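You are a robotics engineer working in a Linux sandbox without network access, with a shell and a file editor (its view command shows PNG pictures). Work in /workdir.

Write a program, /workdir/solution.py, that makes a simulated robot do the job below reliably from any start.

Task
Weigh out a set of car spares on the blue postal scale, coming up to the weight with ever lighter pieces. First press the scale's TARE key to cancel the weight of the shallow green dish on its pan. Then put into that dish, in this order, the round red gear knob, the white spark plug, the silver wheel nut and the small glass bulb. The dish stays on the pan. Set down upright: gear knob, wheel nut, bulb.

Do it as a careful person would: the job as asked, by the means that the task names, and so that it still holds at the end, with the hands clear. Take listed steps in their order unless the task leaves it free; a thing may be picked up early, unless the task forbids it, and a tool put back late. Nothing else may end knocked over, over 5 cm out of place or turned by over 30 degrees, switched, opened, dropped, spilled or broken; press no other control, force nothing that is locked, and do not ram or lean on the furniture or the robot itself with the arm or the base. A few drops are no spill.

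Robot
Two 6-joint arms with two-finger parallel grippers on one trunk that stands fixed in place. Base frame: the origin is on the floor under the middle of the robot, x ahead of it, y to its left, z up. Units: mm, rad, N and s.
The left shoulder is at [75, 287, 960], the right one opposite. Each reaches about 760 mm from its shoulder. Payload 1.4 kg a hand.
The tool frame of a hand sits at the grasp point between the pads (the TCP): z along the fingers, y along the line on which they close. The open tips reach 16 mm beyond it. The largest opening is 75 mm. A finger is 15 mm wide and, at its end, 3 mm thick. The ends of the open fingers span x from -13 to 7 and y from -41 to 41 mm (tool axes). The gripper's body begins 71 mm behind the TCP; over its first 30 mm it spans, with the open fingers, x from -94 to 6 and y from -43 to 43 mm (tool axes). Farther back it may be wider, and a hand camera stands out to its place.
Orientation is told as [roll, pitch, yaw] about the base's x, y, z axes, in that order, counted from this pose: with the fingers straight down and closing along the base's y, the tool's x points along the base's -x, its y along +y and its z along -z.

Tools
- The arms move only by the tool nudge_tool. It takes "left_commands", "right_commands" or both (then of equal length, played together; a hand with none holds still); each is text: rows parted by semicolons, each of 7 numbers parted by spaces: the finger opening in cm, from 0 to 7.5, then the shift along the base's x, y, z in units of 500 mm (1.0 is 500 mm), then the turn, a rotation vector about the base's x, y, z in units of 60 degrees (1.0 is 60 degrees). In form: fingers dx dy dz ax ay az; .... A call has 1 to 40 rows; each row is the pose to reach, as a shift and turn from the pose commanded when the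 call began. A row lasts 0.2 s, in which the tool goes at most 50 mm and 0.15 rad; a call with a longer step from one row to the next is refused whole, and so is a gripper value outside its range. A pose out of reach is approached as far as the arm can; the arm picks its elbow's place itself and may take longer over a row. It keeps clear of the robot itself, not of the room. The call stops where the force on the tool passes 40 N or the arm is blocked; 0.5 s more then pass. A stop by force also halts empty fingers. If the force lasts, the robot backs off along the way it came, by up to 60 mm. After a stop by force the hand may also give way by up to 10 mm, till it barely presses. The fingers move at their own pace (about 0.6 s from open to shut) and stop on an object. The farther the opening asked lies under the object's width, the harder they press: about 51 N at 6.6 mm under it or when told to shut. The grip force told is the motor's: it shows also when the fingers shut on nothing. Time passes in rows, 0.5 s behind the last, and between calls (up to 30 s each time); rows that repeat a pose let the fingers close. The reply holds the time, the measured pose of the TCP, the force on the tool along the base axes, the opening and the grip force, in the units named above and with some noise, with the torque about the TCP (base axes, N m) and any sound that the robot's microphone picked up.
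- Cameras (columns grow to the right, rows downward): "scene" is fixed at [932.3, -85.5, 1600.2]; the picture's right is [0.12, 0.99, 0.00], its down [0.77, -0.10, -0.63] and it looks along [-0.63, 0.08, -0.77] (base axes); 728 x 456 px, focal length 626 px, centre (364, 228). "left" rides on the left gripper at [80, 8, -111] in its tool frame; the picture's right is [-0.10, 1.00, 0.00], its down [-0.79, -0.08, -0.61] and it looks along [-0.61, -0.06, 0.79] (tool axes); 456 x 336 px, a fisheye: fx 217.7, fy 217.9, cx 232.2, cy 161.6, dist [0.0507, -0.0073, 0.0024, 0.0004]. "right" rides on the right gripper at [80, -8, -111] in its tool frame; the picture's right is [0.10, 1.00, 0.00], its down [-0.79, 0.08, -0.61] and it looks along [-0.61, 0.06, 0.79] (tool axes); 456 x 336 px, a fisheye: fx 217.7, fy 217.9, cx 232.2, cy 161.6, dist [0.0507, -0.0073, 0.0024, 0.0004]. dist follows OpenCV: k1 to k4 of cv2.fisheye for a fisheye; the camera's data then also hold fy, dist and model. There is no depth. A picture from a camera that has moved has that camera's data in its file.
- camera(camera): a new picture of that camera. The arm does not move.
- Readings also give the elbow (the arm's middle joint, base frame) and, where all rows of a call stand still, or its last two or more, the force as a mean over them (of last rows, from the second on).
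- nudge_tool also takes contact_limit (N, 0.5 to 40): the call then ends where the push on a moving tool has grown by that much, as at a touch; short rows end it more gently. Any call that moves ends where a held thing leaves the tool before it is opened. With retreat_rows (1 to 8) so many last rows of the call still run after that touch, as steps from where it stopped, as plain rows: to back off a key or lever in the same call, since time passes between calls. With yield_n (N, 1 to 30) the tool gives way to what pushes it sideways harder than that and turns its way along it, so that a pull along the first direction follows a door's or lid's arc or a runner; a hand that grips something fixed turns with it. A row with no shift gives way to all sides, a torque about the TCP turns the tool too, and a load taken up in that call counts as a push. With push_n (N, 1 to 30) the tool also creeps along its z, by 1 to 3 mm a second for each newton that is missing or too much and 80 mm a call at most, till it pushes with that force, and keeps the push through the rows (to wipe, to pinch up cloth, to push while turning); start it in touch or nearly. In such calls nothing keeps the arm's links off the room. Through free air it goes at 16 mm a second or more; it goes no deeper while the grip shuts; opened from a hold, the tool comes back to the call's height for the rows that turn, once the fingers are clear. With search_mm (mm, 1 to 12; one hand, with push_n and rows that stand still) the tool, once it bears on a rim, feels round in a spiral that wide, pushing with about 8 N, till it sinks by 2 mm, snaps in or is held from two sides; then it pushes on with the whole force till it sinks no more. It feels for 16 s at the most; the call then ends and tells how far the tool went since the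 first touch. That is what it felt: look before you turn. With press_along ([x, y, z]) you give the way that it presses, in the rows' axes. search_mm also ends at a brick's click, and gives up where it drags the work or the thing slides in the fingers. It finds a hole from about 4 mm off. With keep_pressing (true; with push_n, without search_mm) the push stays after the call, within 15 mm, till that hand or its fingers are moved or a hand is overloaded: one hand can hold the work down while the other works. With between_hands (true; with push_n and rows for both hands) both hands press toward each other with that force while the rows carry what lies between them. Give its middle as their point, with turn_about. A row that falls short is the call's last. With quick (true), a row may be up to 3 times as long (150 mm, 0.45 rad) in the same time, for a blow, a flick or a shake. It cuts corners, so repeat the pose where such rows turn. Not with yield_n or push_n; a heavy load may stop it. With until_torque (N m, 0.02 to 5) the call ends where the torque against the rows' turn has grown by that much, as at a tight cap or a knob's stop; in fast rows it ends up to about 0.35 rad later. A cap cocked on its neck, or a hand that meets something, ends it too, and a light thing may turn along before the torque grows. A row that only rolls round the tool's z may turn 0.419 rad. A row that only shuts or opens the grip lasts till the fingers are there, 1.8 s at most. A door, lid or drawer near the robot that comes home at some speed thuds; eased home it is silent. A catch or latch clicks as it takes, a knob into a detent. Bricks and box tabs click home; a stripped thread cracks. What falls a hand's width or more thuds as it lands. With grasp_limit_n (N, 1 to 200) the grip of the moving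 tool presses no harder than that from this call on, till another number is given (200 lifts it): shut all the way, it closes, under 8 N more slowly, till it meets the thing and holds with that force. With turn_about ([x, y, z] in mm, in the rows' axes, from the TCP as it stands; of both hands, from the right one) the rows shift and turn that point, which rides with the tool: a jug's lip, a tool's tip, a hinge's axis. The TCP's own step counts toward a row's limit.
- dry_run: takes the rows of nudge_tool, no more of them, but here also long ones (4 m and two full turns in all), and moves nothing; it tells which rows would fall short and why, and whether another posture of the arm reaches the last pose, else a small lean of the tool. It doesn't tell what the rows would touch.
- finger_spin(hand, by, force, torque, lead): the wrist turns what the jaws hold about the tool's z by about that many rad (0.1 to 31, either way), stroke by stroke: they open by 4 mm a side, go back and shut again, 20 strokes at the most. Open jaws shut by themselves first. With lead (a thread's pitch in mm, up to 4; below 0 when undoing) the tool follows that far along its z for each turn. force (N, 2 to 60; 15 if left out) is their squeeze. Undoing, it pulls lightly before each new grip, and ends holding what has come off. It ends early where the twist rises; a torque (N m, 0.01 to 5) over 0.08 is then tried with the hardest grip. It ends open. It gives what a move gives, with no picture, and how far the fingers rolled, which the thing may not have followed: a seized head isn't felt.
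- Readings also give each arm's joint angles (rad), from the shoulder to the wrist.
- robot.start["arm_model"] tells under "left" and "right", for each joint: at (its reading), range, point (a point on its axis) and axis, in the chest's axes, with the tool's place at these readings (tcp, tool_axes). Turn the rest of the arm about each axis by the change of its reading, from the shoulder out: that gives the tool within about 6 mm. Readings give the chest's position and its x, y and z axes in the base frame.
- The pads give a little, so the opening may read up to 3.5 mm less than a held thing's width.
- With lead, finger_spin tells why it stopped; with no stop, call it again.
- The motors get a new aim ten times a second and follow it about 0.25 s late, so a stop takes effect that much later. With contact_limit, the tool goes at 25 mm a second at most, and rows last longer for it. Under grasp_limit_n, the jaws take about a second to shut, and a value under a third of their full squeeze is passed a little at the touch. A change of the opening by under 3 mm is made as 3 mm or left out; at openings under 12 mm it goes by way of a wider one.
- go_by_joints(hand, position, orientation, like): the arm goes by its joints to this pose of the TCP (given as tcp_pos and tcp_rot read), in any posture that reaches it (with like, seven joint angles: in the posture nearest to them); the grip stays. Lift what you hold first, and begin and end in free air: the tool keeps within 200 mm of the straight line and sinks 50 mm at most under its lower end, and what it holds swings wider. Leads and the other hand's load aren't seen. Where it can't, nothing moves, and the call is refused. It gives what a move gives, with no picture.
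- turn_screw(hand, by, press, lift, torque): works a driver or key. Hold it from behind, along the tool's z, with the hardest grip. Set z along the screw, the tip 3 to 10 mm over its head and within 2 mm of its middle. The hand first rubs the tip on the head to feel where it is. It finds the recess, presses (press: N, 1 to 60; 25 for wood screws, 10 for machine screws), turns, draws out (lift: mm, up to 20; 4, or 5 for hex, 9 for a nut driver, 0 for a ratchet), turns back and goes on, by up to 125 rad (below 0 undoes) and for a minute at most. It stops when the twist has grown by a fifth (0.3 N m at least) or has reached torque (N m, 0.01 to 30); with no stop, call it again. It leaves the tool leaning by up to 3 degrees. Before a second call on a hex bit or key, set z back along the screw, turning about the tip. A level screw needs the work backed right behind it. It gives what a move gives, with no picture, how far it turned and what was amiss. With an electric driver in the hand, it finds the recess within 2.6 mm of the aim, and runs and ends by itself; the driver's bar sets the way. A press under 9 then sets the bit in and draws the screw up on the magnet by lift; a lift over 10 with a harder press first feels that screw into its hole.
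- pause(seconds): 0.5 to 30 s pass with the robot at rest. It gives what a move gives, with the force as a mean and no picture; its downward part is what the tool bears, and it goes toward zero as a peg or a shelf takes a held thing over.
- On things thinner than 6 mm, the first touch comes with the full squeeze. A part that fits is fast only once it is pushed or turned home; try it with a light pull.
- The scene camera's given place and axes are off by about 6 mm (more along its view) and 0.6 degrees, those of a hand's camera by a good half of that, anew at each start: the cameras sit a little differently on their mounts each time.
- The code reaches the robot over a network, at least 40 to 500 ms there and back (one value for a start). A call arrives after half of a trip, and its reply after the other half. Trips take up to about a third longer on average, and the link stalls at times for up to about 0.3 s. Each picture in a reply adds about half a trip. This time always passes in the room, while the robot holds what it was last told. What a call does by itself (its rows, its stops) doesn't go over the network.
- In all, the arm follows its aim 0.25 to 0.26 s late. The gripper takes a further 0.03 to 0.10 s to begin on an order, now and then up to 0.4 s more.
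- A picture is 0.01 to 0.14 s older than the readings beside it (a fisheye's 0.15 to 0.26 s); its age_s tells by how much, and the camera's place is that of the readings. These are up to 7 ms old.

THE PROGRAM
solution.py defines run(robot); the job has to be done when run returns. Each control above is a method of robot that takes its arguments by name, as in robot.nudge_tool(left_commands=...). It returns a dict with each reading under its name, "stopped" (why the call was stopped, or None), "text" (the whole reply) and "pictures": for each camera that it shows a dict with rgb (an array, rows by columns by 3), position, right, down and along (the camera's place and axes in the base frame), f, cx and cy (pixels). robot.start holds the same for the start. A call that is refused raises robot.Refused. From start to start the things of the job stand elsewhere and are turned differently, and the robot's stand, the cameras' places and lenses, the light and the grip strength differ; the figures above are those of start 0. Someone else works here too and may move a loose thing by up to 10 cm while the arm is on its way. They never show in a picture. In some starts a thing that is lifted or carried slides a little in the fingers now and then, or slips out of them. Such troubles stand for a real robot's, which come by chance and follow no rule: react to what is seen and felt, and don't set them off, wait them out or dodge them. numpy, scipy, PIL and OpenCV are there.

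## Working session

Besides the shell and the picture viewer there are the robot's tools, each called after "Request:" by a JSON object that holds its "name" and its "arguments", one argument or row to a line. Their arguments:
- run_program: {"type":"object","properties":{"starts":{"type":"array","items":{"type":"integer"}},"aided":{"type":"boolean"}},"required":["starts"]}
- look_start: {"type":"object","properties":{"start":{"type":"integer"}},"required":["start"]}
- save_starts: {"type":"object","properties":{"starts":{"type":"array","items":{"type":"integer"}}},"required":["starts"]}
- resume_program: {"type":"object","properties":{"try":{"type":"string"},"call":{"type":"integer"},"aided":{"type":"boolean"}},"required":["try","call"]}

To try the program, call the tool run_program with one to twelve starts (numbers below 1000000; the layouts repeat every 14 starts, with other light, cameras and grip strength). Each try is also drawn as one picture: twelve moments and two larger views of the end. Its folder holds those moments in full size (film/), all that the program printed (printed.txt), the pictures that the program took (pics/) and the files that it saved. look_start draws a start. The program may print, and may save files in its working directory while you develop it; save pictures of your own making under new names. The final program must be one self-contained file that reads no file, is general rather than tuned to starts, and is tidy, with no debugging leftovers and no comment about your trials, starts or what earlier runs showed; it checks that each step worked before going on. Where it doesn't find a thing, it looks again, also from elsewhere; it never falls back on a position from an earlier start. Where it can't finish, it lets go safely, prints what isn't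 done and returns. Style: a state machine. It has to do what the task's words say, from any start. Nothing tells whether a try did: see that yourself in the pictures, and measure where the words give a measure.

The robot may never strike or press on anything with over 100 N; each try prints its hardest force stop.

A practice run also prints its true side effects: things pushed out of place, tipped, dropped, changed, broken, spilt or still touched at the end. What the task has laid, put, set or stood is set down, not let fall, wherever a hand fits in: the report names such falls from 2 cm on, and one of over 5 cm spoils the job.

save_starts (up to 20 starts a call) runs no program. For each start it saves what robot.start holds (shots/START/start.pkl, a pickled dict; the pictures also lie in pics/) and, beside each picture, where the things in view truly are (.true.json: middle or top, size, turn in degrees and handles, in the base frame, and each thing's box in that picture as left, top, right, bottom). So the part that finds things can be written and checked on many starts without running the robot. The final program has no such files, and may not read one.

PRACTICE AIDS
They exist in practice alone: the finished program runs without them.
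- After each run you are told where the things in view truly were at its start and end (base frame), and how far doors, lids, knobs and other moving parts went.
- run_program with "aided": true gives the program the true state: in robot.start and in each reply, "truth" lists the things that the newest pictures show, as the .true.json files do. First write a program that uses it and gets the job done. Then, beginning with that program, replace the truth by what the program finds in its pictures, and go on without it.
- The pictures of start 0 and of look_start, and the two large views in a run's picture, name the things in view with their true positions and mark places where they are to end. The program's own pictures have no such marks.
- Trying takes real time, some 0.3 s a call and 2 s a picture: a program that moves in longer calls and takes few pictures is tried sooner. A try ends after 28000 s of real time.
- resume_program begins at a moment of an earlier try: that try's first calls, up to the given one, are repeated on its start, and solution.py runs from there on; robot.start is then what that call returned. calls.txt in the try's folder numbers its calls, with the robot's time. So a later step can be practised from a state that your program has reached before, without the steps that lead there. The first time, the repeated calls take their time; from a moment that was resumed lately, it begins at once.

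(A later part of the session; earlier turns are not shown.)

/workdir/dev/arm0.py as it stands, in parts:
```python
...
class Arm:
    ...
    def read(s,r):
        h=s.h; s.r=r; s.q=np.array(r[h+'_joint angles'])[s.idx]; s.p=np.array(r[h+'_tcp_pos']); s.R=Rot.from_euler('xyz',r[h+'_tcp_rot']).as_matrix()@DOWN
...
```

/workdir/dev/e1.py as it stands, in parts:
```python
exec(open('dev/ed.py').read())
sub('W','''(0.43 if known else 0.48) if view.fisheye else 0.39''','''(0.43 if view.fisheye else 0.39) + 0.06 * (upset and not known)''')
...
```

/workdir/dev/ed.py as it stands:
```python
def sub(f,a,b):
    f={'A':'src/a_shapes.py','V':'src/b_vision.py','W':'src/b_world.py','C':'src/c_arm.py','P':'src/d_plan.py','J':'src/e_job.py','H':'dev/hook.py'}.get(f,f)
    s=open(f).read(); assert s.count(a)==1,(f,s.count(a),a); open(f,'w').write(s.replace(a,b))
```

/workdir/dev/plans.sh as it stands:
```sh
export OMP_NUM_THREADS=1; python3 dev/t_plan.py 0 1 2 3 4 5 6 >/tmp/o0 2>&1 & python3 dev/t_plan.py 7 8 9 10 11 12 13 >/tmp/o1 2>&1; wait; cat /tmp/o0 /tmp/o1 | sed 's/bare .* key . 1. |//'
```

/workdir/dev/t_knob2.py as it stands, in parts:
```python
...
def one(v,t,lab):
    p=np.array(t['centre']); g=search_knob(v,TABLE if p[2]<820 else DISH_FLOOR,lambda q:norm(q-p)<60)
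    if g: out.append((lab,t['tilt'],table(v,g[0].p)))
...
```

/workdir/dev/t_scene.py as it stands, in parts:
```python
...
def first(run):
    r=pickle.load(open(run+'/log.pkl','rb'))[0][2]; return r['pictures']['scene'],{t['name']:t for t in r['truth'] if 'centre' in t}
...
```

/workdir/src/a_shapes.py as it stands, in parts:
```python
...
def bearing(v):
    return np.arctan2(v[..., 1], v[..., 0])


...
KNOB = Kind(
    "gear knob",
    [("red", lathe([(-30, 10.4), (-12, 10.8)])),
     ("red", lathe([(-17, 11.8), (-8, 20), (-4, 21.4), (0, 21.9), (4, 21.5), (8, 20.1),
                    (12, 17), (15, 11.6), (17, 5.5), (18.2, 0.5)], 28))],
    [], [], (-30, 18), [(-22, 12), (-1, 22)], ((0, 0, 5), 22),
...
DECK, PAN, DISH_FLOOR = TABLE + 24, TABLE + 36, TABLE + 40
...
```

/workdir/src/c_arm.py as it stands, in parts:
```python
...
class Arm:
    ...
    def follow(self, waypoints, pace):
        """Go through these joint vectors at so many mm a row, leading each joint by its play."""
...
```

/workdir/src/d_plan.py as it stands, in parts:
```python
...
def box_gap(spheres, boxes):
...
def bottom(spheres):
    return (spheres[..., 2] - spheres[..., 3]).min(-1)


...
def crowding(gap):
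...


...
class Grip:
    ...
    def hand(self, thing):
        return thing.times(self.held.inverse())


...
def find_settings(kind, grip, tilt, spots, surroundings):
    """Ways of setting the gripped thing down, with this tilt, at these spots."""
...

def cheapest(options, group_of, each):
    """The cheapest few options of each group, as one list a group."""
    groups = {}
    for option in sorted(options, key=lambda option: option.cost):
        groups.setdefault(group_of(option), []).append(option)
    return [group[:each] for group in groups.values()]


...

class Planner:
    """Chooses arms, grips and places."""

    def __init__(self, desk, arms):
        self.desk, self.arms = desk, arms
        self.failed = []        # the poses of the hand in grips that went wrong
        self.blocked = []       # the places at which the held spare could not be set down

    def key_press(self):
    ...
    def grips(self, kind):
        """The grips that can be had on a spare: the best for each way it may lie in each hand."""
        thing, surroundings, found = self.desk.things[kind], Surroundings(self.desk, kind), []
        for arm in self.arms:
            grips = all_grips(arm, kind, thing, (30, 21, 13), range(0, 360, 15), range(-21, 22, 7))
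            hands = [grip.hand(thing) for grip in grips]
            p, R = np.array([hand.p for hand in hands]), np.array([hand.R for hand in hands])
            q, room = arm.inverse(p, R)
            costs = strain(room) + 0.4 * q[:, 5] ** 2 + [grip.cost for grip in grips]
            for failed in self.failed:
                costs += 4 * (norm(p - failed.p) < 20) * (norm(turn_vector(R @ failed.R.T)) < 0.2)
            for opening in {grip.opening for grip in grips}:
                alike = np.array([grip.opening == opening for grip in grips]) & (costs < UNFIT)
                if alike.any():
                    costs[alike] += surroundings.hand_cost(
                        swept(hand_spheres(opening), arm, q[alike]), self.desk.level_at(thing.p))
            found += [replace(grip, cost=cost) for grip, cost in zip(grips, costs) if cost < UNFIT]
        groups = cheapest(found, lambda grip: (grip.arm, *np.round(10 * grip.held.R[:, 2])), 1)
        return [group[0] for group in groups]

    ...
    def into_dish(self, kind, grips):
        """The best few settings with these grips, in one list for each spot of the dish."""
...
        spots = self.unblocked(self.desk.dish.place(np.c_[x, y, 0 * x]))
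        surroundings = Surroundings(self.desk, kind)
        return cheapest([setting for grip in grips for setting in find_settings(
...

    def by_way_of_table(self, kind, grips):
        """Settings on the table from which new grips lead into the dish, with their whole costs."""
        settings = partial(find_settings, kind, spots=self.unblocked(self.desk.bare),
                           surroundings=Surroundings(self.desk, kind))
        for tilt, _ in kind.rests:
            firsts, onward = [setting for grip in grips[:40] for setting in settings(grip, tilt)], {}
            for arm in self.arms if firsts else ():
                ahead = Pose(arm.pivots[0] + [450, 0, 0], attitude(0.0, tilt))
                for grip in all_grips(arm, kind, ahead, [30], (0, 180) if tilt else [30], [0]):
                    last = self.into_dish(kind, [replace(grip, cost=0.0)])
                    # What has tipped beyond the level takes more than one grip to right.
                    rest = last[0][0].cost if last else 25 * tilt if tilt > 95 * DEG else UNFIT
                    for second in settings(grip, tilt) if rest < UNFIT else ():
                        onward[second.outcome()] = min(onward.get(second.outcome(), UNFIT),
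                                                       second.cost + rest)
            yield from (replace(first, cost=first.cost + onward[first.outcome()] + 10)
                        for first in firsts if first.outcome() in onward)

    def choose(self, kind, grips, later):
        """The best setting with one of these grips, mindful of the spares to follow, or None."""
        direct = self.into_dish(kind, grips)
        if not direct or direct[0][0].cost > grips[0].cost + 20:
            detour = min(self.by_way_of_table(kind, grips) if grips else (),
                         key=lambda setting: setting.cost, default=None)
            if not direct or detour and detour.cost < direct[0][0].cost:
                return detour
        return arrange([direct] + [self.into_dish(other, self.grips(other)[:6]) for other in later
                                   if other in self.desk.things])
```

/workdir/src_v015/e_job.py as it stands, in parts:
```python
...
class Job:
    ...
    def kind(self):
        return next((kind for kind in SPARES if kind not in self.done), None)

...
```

```bash
cd /workdir && python3 - <<'E'
exec(open('dev/ed.py').read())
s=open('src/d_plan.py').read()
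a=s.index('def cheapest('); b=s.index('class Planner')
s=s[:a]+'''def cheapest(options, group_of, each=1):
    """The cheapest few options of each group, in the order of their costs."""
    kept, sizes = [], Counter()
    for option in sorted(options, key=lambda option: option.cost):
        sizes[group := group_of(option)] += 1
        kept += [option] * (sizes[group] <= each)
    return kept


def arrange(choices):
    """The setting for the first thing that also leaves the best room for those that follow.

    For each thing, in order, choices holds its settings.
    """
    plans, costs = np.zeros((1, 0), int), np.zeros(1, np.float32)
    for settings in choices:
        spheres = np.array([setting.spheres for setting in settings])
        spheres = spheres[:, bottom(spheres.transpose(1, 0, 2)) < DISH_FLOOR + 65]
        costs = costs[:, None] + np.float32([setting.cost for setting in settings])
        for earlier, picks in zip(choices, plans.T):
            costs += np.float32([crowding(box_gap(spheres, [one.body])) for one in earlier])[picks]
        best = np.argpartition(costs, min(costs.size - 1, 10 ** 5), None)[:10 ** 5]
        plans, costs = np.c_[plans[best // len(settings)], best % len(settings)], costs.flat[best]
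    return choices[0][plans[costs.argmin(), 0]]


'''+s[b:]
open('src/d_plan.py','w').write(s)
sub('P','''        groups = cheapest(found, lambda grip: (grip.arm, *np.round(10 * grip.held.R[:, 2])), 1)
        return [group[0] for group in groups]''','''        return cheapest(found, lambda grip: (grip.arm, *np.round(10 * grip.held.R[:, 2])))''')
sub('P','''with these grips, in one list for each spot of the dish."""''','''with these grips for each spot of the dish, cheapest first."""''')
sub('P','''        return cheapest([setting for grip in grips for setting in find_settings(
            kind, grip, kind.rests[0][0], spots, surroundings)], lambda setting: setting.spot, 8)''','''        found = [setting for grip in grips
                 for setting in find_settings(kind, grip, kind.rests[0][0], spots, surroundings)]
        unlike = cheapest(found, lambda one: (one.spot, round(bearing(one.hand.R[:, 1]) / 0.26)))
        return cheapest([one for one in unlike if one.cost < unlike[0].cost + 18],
                        lambda one: one.spot, 1 if kind is KNOB else 4)''')
sub('P','last[0][0].cost','last[0].cost')
sub('P','direct[0][0].cost > grips','direct[0].cost > grips')
sub('P','''detour.cost < direct[0][0].cost:
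                return detour
        return arrange([direct] + [self.into_dish(other, self.grips(other)[:6]) for other in later
                                   if other in self.desk.things])''','''detour.cost < direct[0].cost:
                return detour
        others = [self.into_dish(other, self.grips(other)[:8])
                  for other in later if other in self.desk.things]
        return arrange([direct, *filter(None, others)])''')
E
python3 --version; dev/plans.sh
```

```text
Python 3.13.15
0  r h1 l30>h30 l30 o75 c2/5 g99 [50 18]| r h-81 l15>h90 l15 o46 c1/11 g40 [-50  -9]| l h-32 l22>h0 l22 o50 c1/6 g14 [-10  27]| l h-15 l30>h0 l30 o50 c2/3 g11 [-10 -18]| 30s
1  r h11 l15>h15 l15 o75 c0/15 g99 [-60 -36]| r h-68 l30>h45 l30 o46 c5/6 g11 [20 18]| l h3 l22>h-75 l22 o50 c1/2 g13 [-40  27]| r h21 l37>h60 l38 o50 c5/6 g11 [ 40 -18]| 33s
2  r h3 l23>h15 l22 o75 c1/15 g99 [-60 -36]| r h51 l30>h15 l30 o46 c3/9 g11 [ 10 -27]| l h-21 l30>h-45 l38 o50 c3/6 g14 [30 18]| l h-65 l30>h-45 l30 o50 c3/6 g9 [-20  18]| 23s
3  r h-1 l15>h15 l15 o75 c0/15 g99 [-60 -36]| r h-23 l30>h30 l30 o46 c3/6 g10 [30 -9]| l h-32 l30>h-75 l38 o50 c3/7 g16 [20 27]| l h73 l23>h-30 l22 o50 c2/4 g10 [-30  18]| 27s
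4  r h0 l30>h30 l30 o75 c2/6 g99 [ 50 -18]| r h89 l-8 r-7>h-75 l-7 o46 c12/25 g23 [-50   9]| r h31 l23>h15 l22 o41 c3/9 g7 [-10 -18]| l h-62 l37>h-15 l45 o50 c6/17 g9 [ 0 27]| 17s
5  r h15 l30>h15 l30 o75 c2/17 g99 [-60 -36]| r h-64 l38>h15 l38 o46 c8/10 g10 [ 10 -18]| l h12 l30>h-45 l38 o50 c3/11 g8 [30 18]| l h-37 l30>h-30 l30 o50 c2/5 g9 [-20  18]| 19s
6  r h13 l15>h75 l15 o75 c0/15 g91 [-60  36]| r h80 l22>h0 l22 o46 c2/3 g14 [-10 -27]| l h-18 l15>h-15 l15 o50 c1/1 g12 [-10  18]| l h75 l22>h-45 l22 o50 c3/3 g13 [40  9]| 35s
7  r h19 l15>h75 l15 o75 c0/13 g99 [-60 -27]| r h11 l30>h15 l30 o46 c3/7 g13 [ 40 -18]| l h-68 l22>h-90 l30 o50 c1/5 g12 [-40  27]| l h-96 l30>h-45 l30 o50 c4/8 g10 [10 18]| 30s
8  l h-47 l38>h-15 l38 o75 c5/5 g99 [50  0]| r h3 l15 r7>h0 l15 o29 c19/31 g7 [-40 -27]| l h-41 l30>h0 l30 o50 c4/8 g9 [ 0 27]| l h-39 l30>h-30 l30 o50 c3/5 g9 [-40  18]| 27s
9  r h14 l15>h15 l15 o75 c0/15 g99 [-60 -36]| r h10 l22>h0 l23 o46 c1/4 g10 [ 10 -27]| l h0 l15>h-45 l15 o50 c0/1 g12 [-20  18]| l h79 l22>h-15 l23 o50 c3/4 g11 [30  9]| 35s
10  r h5 l30>h15 l30 o75 c2/2 g99 [50  0]| r h-40 l15>h75 l15 o46 c0/7 g39 [-50   9]| l h-35 l23>h-60 l30 o50 c1/6 g9 [ 0 27]| l h30 l30>h-15 l30 o50 c3/9 g8 [-10 -27]| 30s
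11  r h10 l15>h15 l15 o75 c0/15 g99 [-60 -36]| r h-41 l30>h15 l30 o46 c4/11 g9 [-10  27]| l h2 l23>h-15 l30 o50 c1/3 g18 [50 18]| l h-13 l30>h-15 l30 o50 c2/3 g12 [ 20 -18]| 28s
12  l h-32 l8>h30 l7 o75 c0/1 g99 [-50   9]| l h63 l0 r-14>h30 l0 o37 c22/26 g11 [ 10 -27]| l h-5 l-22>h45 l-14 o50 c21/26 g12 [ 0 27]| l h-27 l-15 r-7>h90 l-15 o50 c5/9 g9 [40 18]| 18s
13  r h-9 l15>h0 l15 o75 c0/15 g99 [-60 -36]| r h-73 l38>h-15 l37 o46 c8/8 g13 [ 30 -18]| l h-72 l22>h-75 l30 o50 c1/4 g16 [-40  27]| l h48 l38>h-30 l37 o50 c6/8 g10 [40 18]| 27s
```

```bash
cd /workdir && wc -l src/*.py && cat src/d_plan.py
```

```text
  223 src/a_shapes.py
  488 src/b_vision.py
  125 src/b_world.py
  319 src/c_arm.py
  313 src/d_plan.py
  382 src/e_job.py
 1850 total


# ---------------------------------------------------------------- keeping clear

UNFIT = 100.0       # a plan that costs this much is not to be carried out
TRUNK = (Pose(np.array([78.0, 0.0, 855.0]), np.eye(3)), (135, 443, 52), 0)


def box_gap(spheres, boxes):
    """The least gap between each set of spheres and boxes given as (pose, half sizes, margin)."""
    gap = np.full(spheres.shape[:-2], 99.0)
    for pose, half, margin in boxes:
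        x, y, z = np.moveaxis(np.abs(pose.local(spheres[..., :3])) - half, -1, 0)
        distance = (np.sqrt(sum(np.maximum(beyond, 0) ** 2 for beyond in (x, y, z)))
                    + np.minimum(np.maximum(np.maximum(x, y), z), 0))
        gap = np.minimum(gap, (distance - spheres[..., 3]).min(-1) - margin)
    return gap


def bottom(spheres):
    return (spheres[..., 2] - spheres[..., 3]).min(-1)


def carried(spheres, p, R):
    """Spheres that are given in the tool's frame, for each of many poses of the tool."""
    centres = spheres[:, :3] @ R.transpose(0, 2, 1) + p[:, None]
    return np.concatenate([centres, np.broadcast_to(spheres[:, 3:], (*centres.shape[:2], 1))], -1)


def swept(spheres, arm, q):
    """Likewise, all along the swing down to each of these joint vectors."""
    return np.concatenate([carried(spheres, *arm.forward(arm.swung(q, height))[:2])
                           for height in (54, 36, 18, 0)], 1)


def crowding(gap):
    return (np.maximum(15 - gap, 0) / 4.2) ** 3 + UNFIT * (gap < 1)


def strain(room):
    return (np.maximum(0.5 - room, 0) / 0.16) ** 3 + UNFIT * (room < 0.09)


class Surroundings:
    """What a hand has to keep clear of."""

    def __init__(self, desk, without=None):
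        def box(centre, half):
            return Pose(desk.dish.place(centre), desk.dish.R), half, 0

        self.bodies = [kind.box(pose) for kind, pose in desk.things.items() if kind is not without]
        self.scale = ([box((-28, 0, -31), (113, 86, 18)), box((0, 0, -31), (86, 101, 27))]
                      + [box((x, 0, -1), (3, 60, 9)) for x in (-82, 82)]
                      + [box((0, y, -1), (85, 3, 9)) for y in (-57, 57)])
        self.back_of_desk = [box((430, 0, -1), (300, 900, 45))]

    def gap(self, spheres, level):
        """The gaps to what stands higher than a level."""
        return box_gap(spheres, self.bodies + [(pose, half, 0) for pose, half, _ in self.scale
                                               if pose.p[2] + half[2] > level + 4])

    def room(self, spheres, margin):
        """The room that a hand on its way has, beyond this margin."""
        return np.min([self.gap(spheres, TABLE) - margin, bottom(spheres) - TABLE - margin,
                       box_gap(spheres, [TRUNK]) - 4, box_gap(spheres, self.back_of_desk)], 0)

    def hand_cost(self, spheres, level):
        """What speaks against working here, with the fingertips near this level."""
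        body = spheres[:, -len(HAND_BODY):]
        gap = np.min([self.gap(spheres, level), box_gap(body, [TRUNK]), bottom(body) - level], 0)
        return crowding(gap) + 6 * ramp(box_gap(spheres, self.back_of_desk), 10, -40)


def hover(arm, pose, shift, spheres, surroundings):
    """A pose that is in reach and in the clear, shifted from another as nearly as wanted."""
    out, up = grid(np.arange(-60, 46, 15), np.arange(-30, 61, 15))
    changes = np.c_[out, 0 * out, up] @ attitude(arm.outward(pose.p)).T
    p, R = pose.p + shift + changes, np.tile(pose.R, (len(changes), 1, 1))
    lack = np.maximum(-surroundings.room(carried(spheres, p, R), 22), 0)
    costs = norm(changes) + 5 * lack + 1000 * (arm.inverse(p, R)[1] < 0.07)
    return Pose(p[costs.argmin()], pose.R)


def swing_start(arm, pose, spheres, surroundings):
    """The lowest pose, on the swing down to this one, that is well in the clear."""
    p, R, _ = arm.forward(arm.swung(arm.joints_for(pose), np.arange(42, 103, 5.0)[:, None]))
    lowest = np.minimum(surroundings.room(carried(spheres, p, R), 20), 0).argmax()
    return Pose(p[lowest], R[lowest])


def route(arm, goal, spheres, surroundings, margin):
    """Joint waypoints to the goal, raised at the shoulder wherever something is in the way."""
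    line = np.linspace(arm.q, arm.joints_for(goal), 15)
    rise = np.array([0, 1, 0, -1, 0, 0]) / arm.forward(line)[2][:, 2, 1:2]
    lifts, steps = np.arange(0, 200, 8.0), np.arange(len(line))
    q = np.clip(line[:, None] + lifts[:, None] * rise[:, None], arm.low + 0.02, arm.high - 0.02)
    room = surroundings.room(carried(spheres, *arm.forward(q.reshape(-1, 6))[:2]), margin)
    room = np.minimum.accumulate(room.reshape(len(line), -1)[:, ::-1], 1)[:, ::-1]
    wanted = np.minimum(0, np.minimum(room[0, 0] + 7 * steps, room[-1, 0] + 7 * steps[::-1]))
    needed = np.minimum((room < wanted[:, None]).sum(1), len(lifts) - 1)
    needed = np.max(needed - 2 * np.maximum(np.abs(steps - steps[:, None]) - 1, 0), 1)
    return [*q[steps, needed][0 if needed[0] else 1:], *[line[-1]] * int(needed[-1] > 0)]


# ---------------------------------------------------------------- planning

@dataclass(eq=False)
class Grip:
    """A way of holding a thing."""
    arm: Arm
    opening: float
    held: Pose        # the thing's pose in the hand
    cost: float

    def hand(self, thing):
        return thing.times(self.held.inverse())


@dataclass(eq=False)
class Setting:
    """A way of setting a gripped thing down."""
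    grip: Grip
    hand: Pose
    level: float
    opening: float
    cost: float = 0.0
    spot: int = 0
    body: tuple = None            # the thing's box, once it rests
    spheres: np.ndarray = None    # round thing and hand, all the way down

    def outcome(self):
        """The spot at which this leaves the thing and, if that lies, the way it points."""
        axis = self.hand.R @ self.grip.held.R[:, 2]
        return self.spot, None if axis[2] > 0.8 else round(bearing(axis) / (15 * DEG)) % 24


def tip_depth(R, opening):
    """How far the fingertips reach below the TCP."""
    tips = np.vstack([finger_points(0, side) for side in (-1, 1)])
    return np.max(-R[..., 2, :] @ tips.T, -1) + np.abs(R[..., 2, 1]) * opening / 2


def all_grips(arm, kind, thing, plays, twists, rolls):
    """Grips on a thing, with so much play (mm) between the open fingers, and turned so (degrees).

    The thing lies as deep between the pads as the level under it allows, and off their middle
    by as much as lets both fingers pass it on their slanting way down.
    """
    tilt, height = kind.rest(thing)
    play, twist, lean, roll = grid(plays, twists, np.arange(-5, 7) * 7.5, rolls if tilt else [0])
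    opening = kind.width + play + 2 * (kind is KNOB)
    R = tool_axes(kind.yaw(thing) + twist * DEG, lean * DEG, roll * DEG)
    x = -2.3 + 3.2 * lean * DEG
    z = (tip_depth(R, opening) + 3 * (kind is KNOB) + x * R[:, 2, 0] - height) / -R[:, 2, 2]
    slant = arm.swing_direction(thing.p) @ R
    y = (kind is not KNOB) * (25 - z) / 2 * slant[:, 1] / np.maximum(-slant[:, 2], 0.2)
    places = np.where(z[:, None] > 1, np.c_[x, y, z], [-4, 0, 1])
    axes = R.transpose(0, 2, 1) @ thing.R
    on_corners = (kind is NUT and not tilt) * (1 + np.cos(6 * twist * DEG))
    costs = (((15 - play / 2 + np.abs(y)) / 4.5) ** 3 + np.abs((lean - 8) / 17) ** 3
             + (roll / 7) ** 2 + 3 * on_corners + np.maximum(z - 9, 0) ** 2)
    square = np.abs(axes[:, 1, 2]) < (0.5 if kind is KNOB else 0.01)
    return [Grip(arm, opening[k], Pose(places[k], axes[k]), costs[k])
            for k in np.flatnonzero(square & (z < 14))]


def attitudes_for(kind, held, tilt):
    """Axes of a hand with no heading that give the held thing about this tilt, and their costs."""
    lean, roll = grid(np.arange(-38, 49), np.arange(-30, 31, 2))
    R = tool_axes(0.0, lean * DEG, roll * DEG)
    errors = np.abs(tilt_of(R @ held.R[:, 2]) - tilt) / ((20 if kind is NUT else 11) * DEG)
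    costs = 13 * errors ** 2 + (roll / 15) ** 2
    best = costs.argmin()
    fit = (roll == roll[best]) & ((lean - lean[best]) % 8 == 0) & (errors < 1)
    return R[fit], costs[fit]


def find_settings(kind, grip, tilt, spots, surroundings):
    """Ways of setting the gripped thing down, with this tilt, at these spots."""
    arm, held, opening = grip.arm, grip.held, kind.width + 14
    attitudes, costs = attitudes_for(kind, held, tilt)
    spot, pick, twist = grid(np.arange(len(spots)), np.arange(len(costs)), np.arange(-7, 8))
    if not len(spot):
        return []
    level = round(spots[0, 2])
    R = attitude((np.round(arm.outward(spots[spot]) / (15 * DEG)) + twist) * 15 * DEG) @ attitudes[pick]
    p = spots[spot] - R @ held.p
    p[:, 2] = level + np.maximum(tip_depth(R, opening), np.max(-R[:, 2] @ held.place(kind.points).T, 1))
    body = carried(kind.spheres(held), p, R)
    costs = (grip.cost + costs[pick] + (twist / 4) ** 2
             + crowding(surroundings.gap(body, level) + (3 if level > TABLE else -20)))
    q, room = arm.inverse(p, R, costs < UNFIT)
    costs += strain(room)
    kept = np.argsort(costs)[:min(500, np.sum(costs < UNFIT))]
    if not len(kept):
        return []
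    spheres = swept(np.vstack([kind.spheres(held), hand_spheres(opening)]), arm, q[kept])
    costs[kept] += surroundings.hand_cost(spheres, level)
    return [Setting(grip, Pose(p[k], R[k]), level, opening, costs[k], spot[k],
                    kind.box(Pose(p[k], R[k]).times(held)), sweep)
            for k, sweep in zip(kept, spheres) if costs[k] < UNFIT]


def cheapest(options, group_of, each=1):
    """The cheapest few options of each group, in the order of their costs."""
    kept, sizes = [], Counter()
    for option in sorted(options, key=lambda option: option.cost):
        sizes[group := group_of(option)] += 1
        kept += [option] * (sizes[group] <= each)
    return kept


def arrange(choices):
    """The setting for the first thing that also leaves the best room for those that follow.

    For each thing, in order, choices holds its settings.
    """
    plans, costs = np.zeros((1, 0), int), np.zeros(1, np.float32)
    for settings in choices:
        spheres = np.array([setting.spheres for setting in settings])
        spheres = spheres[:, bottom(spheres.transpose(1, 0, 2)) < DISH_FLOOR + 65]
        costs = costs[:, None] + np.float32([setting.cost for setting in settings])
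        for earlier, picks in zip(choices, plans.T):
            costs += np.float32([crowding(box_gap(spheres, [one.body])) for one in earlier])[picks]
        best = np.argpartition(costs, min(costs.size - 1, 10 ** 5), None)[:10 ** 5]
        plans, costs = np.c_[plans[best // len(settings)], best % len(settings)], costs.flat[best]
    return choices[0][plans[costs.argmin(), 0]]


class Planner:
    """Chooses arms, grips and places."""

    def __init__(self, desk, arms):
        self.desk, self.arms = desk, arms
        self.failed = []        # the poses of the hand in grips that went wrong
        self.blocked = []       # the places at which the held spare could not be set down

    def key_press(self):
        """The arm and the axes of its hand for pressing the TARE key, or None."""
        key, options = self.desk.dish.place(TARE_KEY), []
        twist, lean = grid(np.arange(-45, 46, 15) * DEG, np.arange(10, 41, 5) * DEG)
        for arm in self.arms:
            R = tool_axes(arm.outward(key) + twist, lean)
            p = key - R @ FINGERTIP
            costs = (Surroundings(self.desk).hand_cost(carried(hand_spheres(0), p, R), PAN)
                     + strain(arm.inverse(p + 30 * UP, R)[1]) + twist ** 2 + (lean / 0.35) ** 2)
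            options += zip(costs, [arm] * len(R), R)
        cost, arm, R = min(options, key=lambda option: option[0])
        return (arm, R) if cost < UNFIT else None

    def grips(self, kind):
        """The grips that can be had on a spare: the best for each way it may lie in each hand."""
        thing, surroundings, found = self.desk.things[kind], Surroundings(self.desk, kind), []
        for arm in self.arms:
            grips = all_grips(arm, kind, thing, (30, 21, 13), range(0, 360, 15), range(-21, 22, 7))
            hands = [grip.hand(thing) for grip in grips]
            p, R = np.array([hand.p for hand in hands]), np.array([hand.R for hand in hands])
            q, room = arm.inverse(p, R)
            costs = strain(room) + 0.4 * q[:, 5] ** 2 + [grip.cost for grip in grips]
            for failed in self.failed:
                costs += 4 * (norm(p - failed.p) < 20) * (norm(turn_vector(R @ failed.R.T)) < 0.2)
            for opening in {grip.opening for grip in grips}:
                alike = np.array([grip.opening == opening for grip in grips]) & (costs < UNFIT)
                if alike.any():
                    costs[alike] += surroundings.hand_cost(
                        swept(hand_spheres(opening), arm, q[alike]), self.desk.level_at(thing.p))
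            found += [replace(grip, cost=cost) for grip, cost in zip(grips, costs) if cost < UNFIT]
        return cheapest(found, lambda grip: (grip.arm, *np.round(10 * grip.held.R[:, 2])))

    def unblocked(self, spots):
        return np.array([spot for spot in spots
                         if all(norm((spot - place)[:2]) > 13 for place in self.blocked)])

    def into_dish(self, kind, grips):
        """The best few settings with these grips for each spot of the dish, cheapest first."""
        x, y = grid(np.arange(-60, 61, 10), np.arange(-36, 37, 9))
        spots = self.unblocked(self.desk.dish.place(np.c_[x, y, 0 * x]))
        surroundings = Surroundings(self.desk, kind)
        found = [setting for grip in grips
                 for setting in find_settings(kind, grip, kind.rests[0][0], spots, surroundings)]
        unlike = cheapest(found, lambda one: (one.spot, round(bearing(one.hand.R[:, 1]) / 0.26)))
        return cheapest([one for one in unlike if one.cost < unlike[0].cost + 18],
                        lambda one: one.spot, 1 if kind is KNOB else 4)

    def by_way_of_table(self, kind, grips):
        """Settings on the table from which new grips lead into the dish, with their whole costs."""
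        settings = partial(find_settings, kind, spots=self.unblocked(self.desk.bare),
                           surroundings=Surroundings(self.desk, kind))
        for tilt, _ in kind.rests:
            firsts, onward = [setting for grip in grips[:40] for setting in settings(grip, tilt)], {}
            for arm in self.arms if firsts else ():
                ahead = Pose(arm.pivots[0] + [450, 0, 0], attitude(0.0, tilt))
                for grip in all_grips(arm, kind, ahead, [30], (0, 180) if tilt else [30], [0]):
                    last = self.into_dish(kind, [replace(grip, cost=0.0)])
                    # What has tipped beyond the level takes more than one grip to right.
                    rest = last[0].cost if last else 25 * tilt if tilt > 95 * DEG else UNFIT
                    for second in settings(grip, tilt) if rest < UNFIT else ():
                        onward[second.outcome()] = min(onward.get(second.outcome(), UNFIT),
                                                       second.cost + rest)
            yield from (replace(first, cost=first.cost + onward[first.outcome()] + 10)
                        for first in firsts if first.outcome() in onward)

    def choose(self, kind, grips, later):
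        """The best setting with one of these grips, mindful of the spares to follow, or None."""
        direct = self.into_dish(kind, grips)
        if not direct or direct[0].cost > grips[0].cost + 20:
            detour = min(self.by_way_of_table(kind, grips) if grips else (),
                         key=lambda setting: setting.cost, default=None)
            if not direct or detour and detour.cost < direct[0].cost:
                return detour
        others = [self.into_dish(other, self.grips(other)[:8])
                  for other in later if other in self.desk.things]
        return arrange([direct, *filter(None, others)])
```

```bash
cd /workdir && cat src/e_job.py
```

```text
# ---------------------------------------------------------------- the job

VIEWPOINTS = [(480, -220), (480, 220), (520, 0), (480, -420), (480, 420)]


class GiveUp(Exception):
    """The job cannot be finished."""


class Job:
    """The state machine: each state is a method that returns the next one."""

    def __init__(self, robot):
        self.robot = robot
        self.arms = [Arm(robot, side) for side in ("left", "right")]
        self.desk = Desk()
        self.planner = Planner(self.desk, self.arms)
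        self.tries = Counter()
        self.tared = False
        self.placed = set()       # the spares that have been set down in the dish
        self.arm = None           # the one at work; the other is parked
        self.kind = None          # the spare that is being dealt with
        self.setting = None       # the plan for it
        self.held = None          # its pose in the hand

    def run(self):
        state = self.survey
        while state:
            try:
                state = state()
            except (Hindered, self.robot.Refused) as trouble:
                print(f"{state.__name__}: {trouble}")
                state = self.recover
            except GiveUp as reason:
                print(f"Giving up: {reason}")
                state = self.finish

    # -- what is known

    def undone(self):
        things = self.desk.things
        return [kind for kind in SPARES if not (
            kind in self.placed and kind in things and self.desk.in_place(kind, things[kind]))]

    def count(self, what, most):
        self.tries[what] += 1
        if self.tries[what] > most:
            raise GiveUp(f"too many tries to {what}")
        return self.tries[what]

    def grip_pose(self):
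        return self.setting.grip.hand(self.desk.things[self.kind])

    # -- seeing

    def look(self, sought=None):
        """A view from the working hand, blind to the spares in front of what is sought."""
        view, things = self.arm.look(), self.desk.things
        for kind in sorted(things, key=lambda kind: norm(things[kind].p - view.pose.p)):
            if kind is sought:
                break
            if view.visible(things[kind].place(kind.points)).any():
                view.hide(kind, things[kind], 3)
        if self.held:
            view.hide(self.kind, self.arm.pose.times(self.held), 3)
        return view

    def sight_dish(self, needed=True):
        """Correct the working hand's pose by the dish; returns the view."""
        view, dish = self.look(), self.desk.dish

        def fit(poses, covariance):
            state, covariance, share = fit_dish(view, dish, poses, covariance)
            print("dish", round(share, 2))
            return state if share > 0.4 else None, covariance

        seen = self.arm.fix(view, dish, (0.5, 0.4 * DEG), fit)
        if needed and not seen:
            raise Hindered("the dish is not where it was")
        self.desk.dish = seen or dish
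        return view

    def spot(self, view):
        """Find the spare in a view from the working hand, near where it should be."""
        kind, desk = self.kind, self.desk
        sighting = desk.find(view, kind, desk.things[kind].p, 150 if kind is KNOB else 35)
        if not sighting:
            desk.lose(kind)
            raise Hindered(f"the {kind.name} is not where it was")
        return sighting

    def sight_thing(self):
        """Correct the poses of hand and spare by one another; tells whether it has been moved."""
        arm, kind, known = self.arm, self.kind, self.desk.things[self.kind]
        view = self.look(kind)
        seen, resting = self.spot(view)
        turned = seen.R[:, 2] @ known.R[:, 2] < 0.9
        moved = turned or norm(seen.p - known.p) > (20 if arm.landmark is known else 35)
        self.desk.turns[kind] += turned

        def fit(poses, covariance):
            return fit_sighting(view, seen, poses, covariance, 0.008 if kind is KNOB else 0.04)

        self.desk.things[kind] = arm.fix(view, resting if moved else known,
                                         (20 if moved else 4, 30 * DEG), fit)
        return moved

    # -- moving

    def bulk(self, arm):
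        """Spheres round a hand and what it holds."""
        spheres = hand_spheres(max(arm.width, arm.opening))
        holding = self.held and arm is self.arm
        return np.vstack([self.kind.spheres(self.held), spheres]) if holding else spheres

    def travel(self, arm, goal):
        if self.desk.dish is None:
            return arm.move(goal)
        margin, pace = (20, 25) if self.held else (30, 45)
        arm.follow(route(arm, goal, self.bulk(arm), Surroundings(self.desk), margin), pace)

    def go_over(self, pose, shift):
        arm = self.arm
        self.travel(arm, hover(arm, pose, shift, self.bulk(arm), Surroundings(self.desk)))

    def park(self, arm):
        goal = Pose(np.array([235, 230 if arm.side == "left" else -230, 1000.0]), TOOL_DOWN)
        if norm(arm.pose.p - goal.p) > 40:
            self.travel(arm, goal)

    def overlook(self, place):
        """Go where the working hand's camera has a place in the middle of a wide view."""
        arm = self.arm
        R = tool_axes(arm.outward(place), np.arange(5, 71, 5) * DEG)
        p = place - R @ [-105, 0, 145]
        first = np.argmax(arm.inverse(p, R)[1] > 0.2)
        self.travel(arm, Pose(p[first], R[first]))

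    def employ(self, arm):
        """Make this the working arm. If it is new, it takes its bearings, and True is returned."""
        self.park(next(other for other in self.arms if other is not arm))
        self.arm, arm.opening = arm, OPEN
        if arm.landmark or not self.desk.dish:
            return False
        self.overlook(self.desk.dish.p)
        self.sight_dish()
        return True

    def draw_back(self):
        """Let go of what the fingers are shut on, and raise them clear of everything."""
        arm = self.arm
        if arm.holds():
            arm.set_fingers(min(OPEN, arm.width + 14))
        arm.rise(TABLE + 110 - arm.pose.p[2])

    # -- the states

    def survey(self):
        """With the hands out of the way, find the dish and the spares with the scene camera."""
        if self.arm:
            self.park(self.arm)
        view = View(self.robot.camera(camera="scene")["pictures"]["scene"])
        self.desk.survey(view)
        if self.desk.dish is None:
            return self.seek
        return self.plan if self.tared else self.tare

    def seek(self):
        """Look with a hand's camera, each time elsewhere, for what the scene camera misses."""
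        desk, kind = self.desk, self.kind
        places = [np.array([x, y, DISH_FLOOR]) for x, y in VIEWPOINTS]
        attempt = self.count(f"find the {kind.name if kind else 'dish'}", 2 * len(places))
        place = desk.hints.pop(kind, places[attempt % len(places)])
        self.employ(min(self.arms, key=lambda arm: norm(arm.pivots[0] - place)))
        self.overlook(place)
        view = self.look(kind)
        if desk.dish is None:
            desk.dish = locate_dish(view)
        elif sighting := desk.find(view, kind, place, 170):
            desk.things[kind] = sighting[1]
        return self.survey

    def tare(self):
        """Press the TARE key with shut fingers, and see that the display then shows zero."""
        force = (10, 18, 28, 30, 30)[self.count("tare the scale", 5) - 1]
        if not (way := self.planner.key_press()):
            raise GiveUp("the TARE key is out of reach")
        (arm, R), desk = way, self.desk

        def over_key(height):
            tip = R @ FINGERTIP * [1, 1, 0] - UP * tip_depth(R, 0)
            return Pose(desk.dish.place(TARE_KEY) - tip + height * UP, R)

        self.employ(arm)
        self.go_over(over_key(0), 60 * UP)
        self.sight_dish()
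        arm.set_fingers(0.0)
        arm.move(over_key(15), pace=15)
        print("display", read_display(self.sight_dish(needed=False), desk.dish))
        arm.move(over_key(3), pace=6)
        arm.press(force)
        arm.move(over_key(25), tolerance=4)
        self.robot.pause(seconds=2)
        text = read_display(self.sight_dish(needed=False), desk.dish)
        if text is None or text > ZERO_TEXT:
            self.overlook(desk.dish.p)
            text = read_display(self.sight_dish(), desk.dish)
        print("display", text)
        self.tared = text is not None and text <= ZERO_TEXT
        return self.plan if self.tared else self.tare

    def plan(self):
        """Choose arm, grip and place for the next spare."""
        if not self.undone():
            return self.finish
        (kind, *later), things = self.undone(), self.desk.things
        for sought in self.undone():
            if sought not in things and (
                    sought is kind or self.tries[f"find the {sought.name}"] < len(VIEWPOINTS)):
                self.kind = sought
                return self.seek
        self.kind = kind
        self.count(f"plan for the {kind.name}", 20)
        self.setting = self.planner.choose(kind, self.planner.grips(kind), later)
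        if self.setting:
            return self.approach
        if self.count(f"get at the {kind.name}", 3) > 1 and self.desk.in_place(kind, things[kind]):
            print(f"The {kind.name} fell into the dish, and no hand fits in to set it down anew.")
            self.placed.add(kind)
            return self.plan
        self.desk.hints[kind] = things.pop(kind).p
        return self.seek

    def approach(self):
        """Go over the spare and look at it; plan anew if it is not as the plan took it to be."""
        if self.employ(self.setting.grip.arm):
            return self.plan
        planned = self.grip_pose()
        self.go_over(planned, 85 * unit(UP - planned.R[:, 2]))
        moved = self.sight_thing()
        turned = norm(turn_vector(self.grip_pose().R @ planned.R.T)) > 12 * DEG
        if moved or turned or self.kind not in self.undone():
            return self.plan
        return self.descend if self.arm.reaches(self.grip_pose()) else self.plan

    def descend(self):
        """Bring the open fingers round the spare, looking on the way."""
        arm, kind = self.arm, self.kind
        self.planner.failed.append(self.grip_pose())
        arm.set_fingers(self.setting.grip.opening)
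        arm.come_down(self.grip_pose(), [54, 32 if kind is KNOB else 25])
        for attempt in range(5):
            if self.sight_thing():
                self.draw_back()
                return self.plan
            goal = self.grip_pose()
            miss = np.abs((arm.pose.p - goal.p) @ attitude(bearing(goal.R[:, 1])))
            print("miss", miss.round(1) if attempt else "")
            if (miss < np.array([1 if kind is KNOB else 2, 2.5, 3.5]) + 0.5 * attempt).all():
                return self.close
            if kind is KNOB:
                arm.move(goal, pace=8, tolerance=1.5)
            else:
                arm.touch_down(goal, 20)
                arm.rests_on(self.desk.level_at(self.desk.things[kind].p))
        raise Hindered(f"the fingers do not line up with the {kind.name}")

    def close(self):
        """Grip the spare, and feel that it is between the pads."""
        arm, kind = self.arm, self.kind
        arm.set_fingers(0.0, kind.force)
        print("width", arm.width)
        if abs(arm.width - kind.width) > 5:
            self.desk.upset.add(kind)
            self.desk.lose(kind)
            raise Hindered(f"the fingers closed to {arm.width:.0f} mm on the {kind.name}")
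        self.planner.failed.pop()
        self.placed.discard(kind)
        held = arm.pose.inverse().times(self.desk.take(kind))
        squared = turn_about([0.0, 1.0, 0.0], np.arctan2(held.R[0, 2], held.R[2, 2]))
        self.held = Pose(held.p * [1, 0, 1], held.R if kind is KNOB else squared)
        self.tries["set it down"], self.planner.blocked = 0, []
        return self.aim

    def aim(self):
        """Choose the place for the spare as it lies in the hand; failing that, its old one."""
        grip, (before, _) = replace(self.setting.grip, held=self.held), self.desk.taken[self.kind]
        later = [kind for kind in self.undone() if kind is not self.kind]
        self.setting = (
            self.count("set it down", 7) < 5 and self.planner.choose(self.kind, [grip], later)
            or Setting(grip, grip.hand(before), self.desk.level_at(before.p), grip.opening))
        return self.carry

    def carry(self):
        """Lift the spare and take it over its place."""
        arm = self.arm
        arm.rise(min(20, DISH_FLOOR + 90 - arm.pose.p[2]))
        arm.check_hold()
        self.travel(arm, swing_start(arm, self.setting.hand, self.bulk(arm), Surroundings(self.desk)))
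        arm.check_hold()
        return self.set_down

    def set_down(self):
        """Lower the spare till it rests, let go and draw back."""
        arm, kind, setting = self.arm, self.kind, self.setting
        if setting.level > TABLE:
            self.sight_dish()
            if not arm.reaches(setting.hand) and setting.cost:
                return self.aim
            arm.come_down(setting.hand, [40, 14])
            self.sight_dish(needed=False)
        arm.touch_down(setting.hand, 30)
        print("rest", (arm.pose.p - setting.hand.p).round(1))
        arm.check_hold()
        resting = self.desk.at_rest(kind, arm.pose.times(self.held))
        if arm.pose.p[2] > setting.hand.p[2] + 6 and setting.cost and not self.planner.blocked:
            # With nothing near that could hold it up, the spare has merely slid in the fingers.
            below = np.r_[arm.pose.p[:2], setting.hand.p[2]]
            spheres = carried(self.bulk(arm), below[None], arm.pose.R[None])
            if Surroundings(self.desk).gap(spheres, setting.level) < 3:
                raise Hindered(f"the {kind.name} came down on something")
        self.desk.things[kind], self.held = resting, None
        self.placed.add(kind)
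        arm.set_fingers(setting.opening)
        arm.rise(45)
        return self.inspect

    def inspect(self):
        """See from close by how the spare has come to rest."""
        self.desk.things[self.kind] = self.spot(self.look(self.kind))[1]
        return self.survey

    def review(self):
        """After a bump, raise the held spare and see where those near its place are now."""
        arm, desk = self.arm, self.desk
        arm.rise(40)
        self.sight_dish(needed=False)
        for kind, pose in desk.things.items():
            if norm(pose.p - self.setting.hand.p) < 90:
                desk.upset.add(kind)
                if sighting := desk.find(self.look(kind), kind, pose.p, 50):
                    desk.things[kind] = sighting[1]
        return self.aim

    def recover(self):
        """Draw back; then aim anew if the spare is still held, or else look at everything again."""
        arm = self.arm
        self.count("recover", 36 if self.held else 30)
        if self.held and arm.holds():
            short = arm.pose.p - self.setting.hand.p
            if norm(short) < 35 and short[2] > 0:
                # If it is held up at a second place too, the spare has slid down in the fingers.
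                if self.planner.blocked:
                    self.held = self.held.shifted(-short[2] * UP @ arm.pose.R)
                self.planner.blocked.append(self.setting.hand.place(self.held.p))
                return self.review
            return self.aim
        if self.held:
            self.desk.upset.add(self.kind)
            self.desk.hints[self.kind] = np.r_[arm.pose.p[:2], self.desk.level_at(arm.pose.p)]
            self.held = None
        if arm:
            self.draw_back()
        return self.survey

    def finish(self):
        """Set down what may still be held, take the hands away, and tell what is not done."""
        steps = [partial(self.arm.sink, TABLE)] if self.held else []
        steps += [self.draw_back] if self.arm else []
        for step in steps + [partial(self.park, arm) for arm in self.arms]:
            try:
                step()
            except (Hindered, self.robot.Refused) as trouble:
                print(f"finish: {trouble}")
        undone = ["tare"] * (not self.tared) + [kind.name for kind in self.undone()]
        print("Not done: " + ", ".join(undone) if undone else "Done.")


def run(robot):
    Job(robot).run()
```

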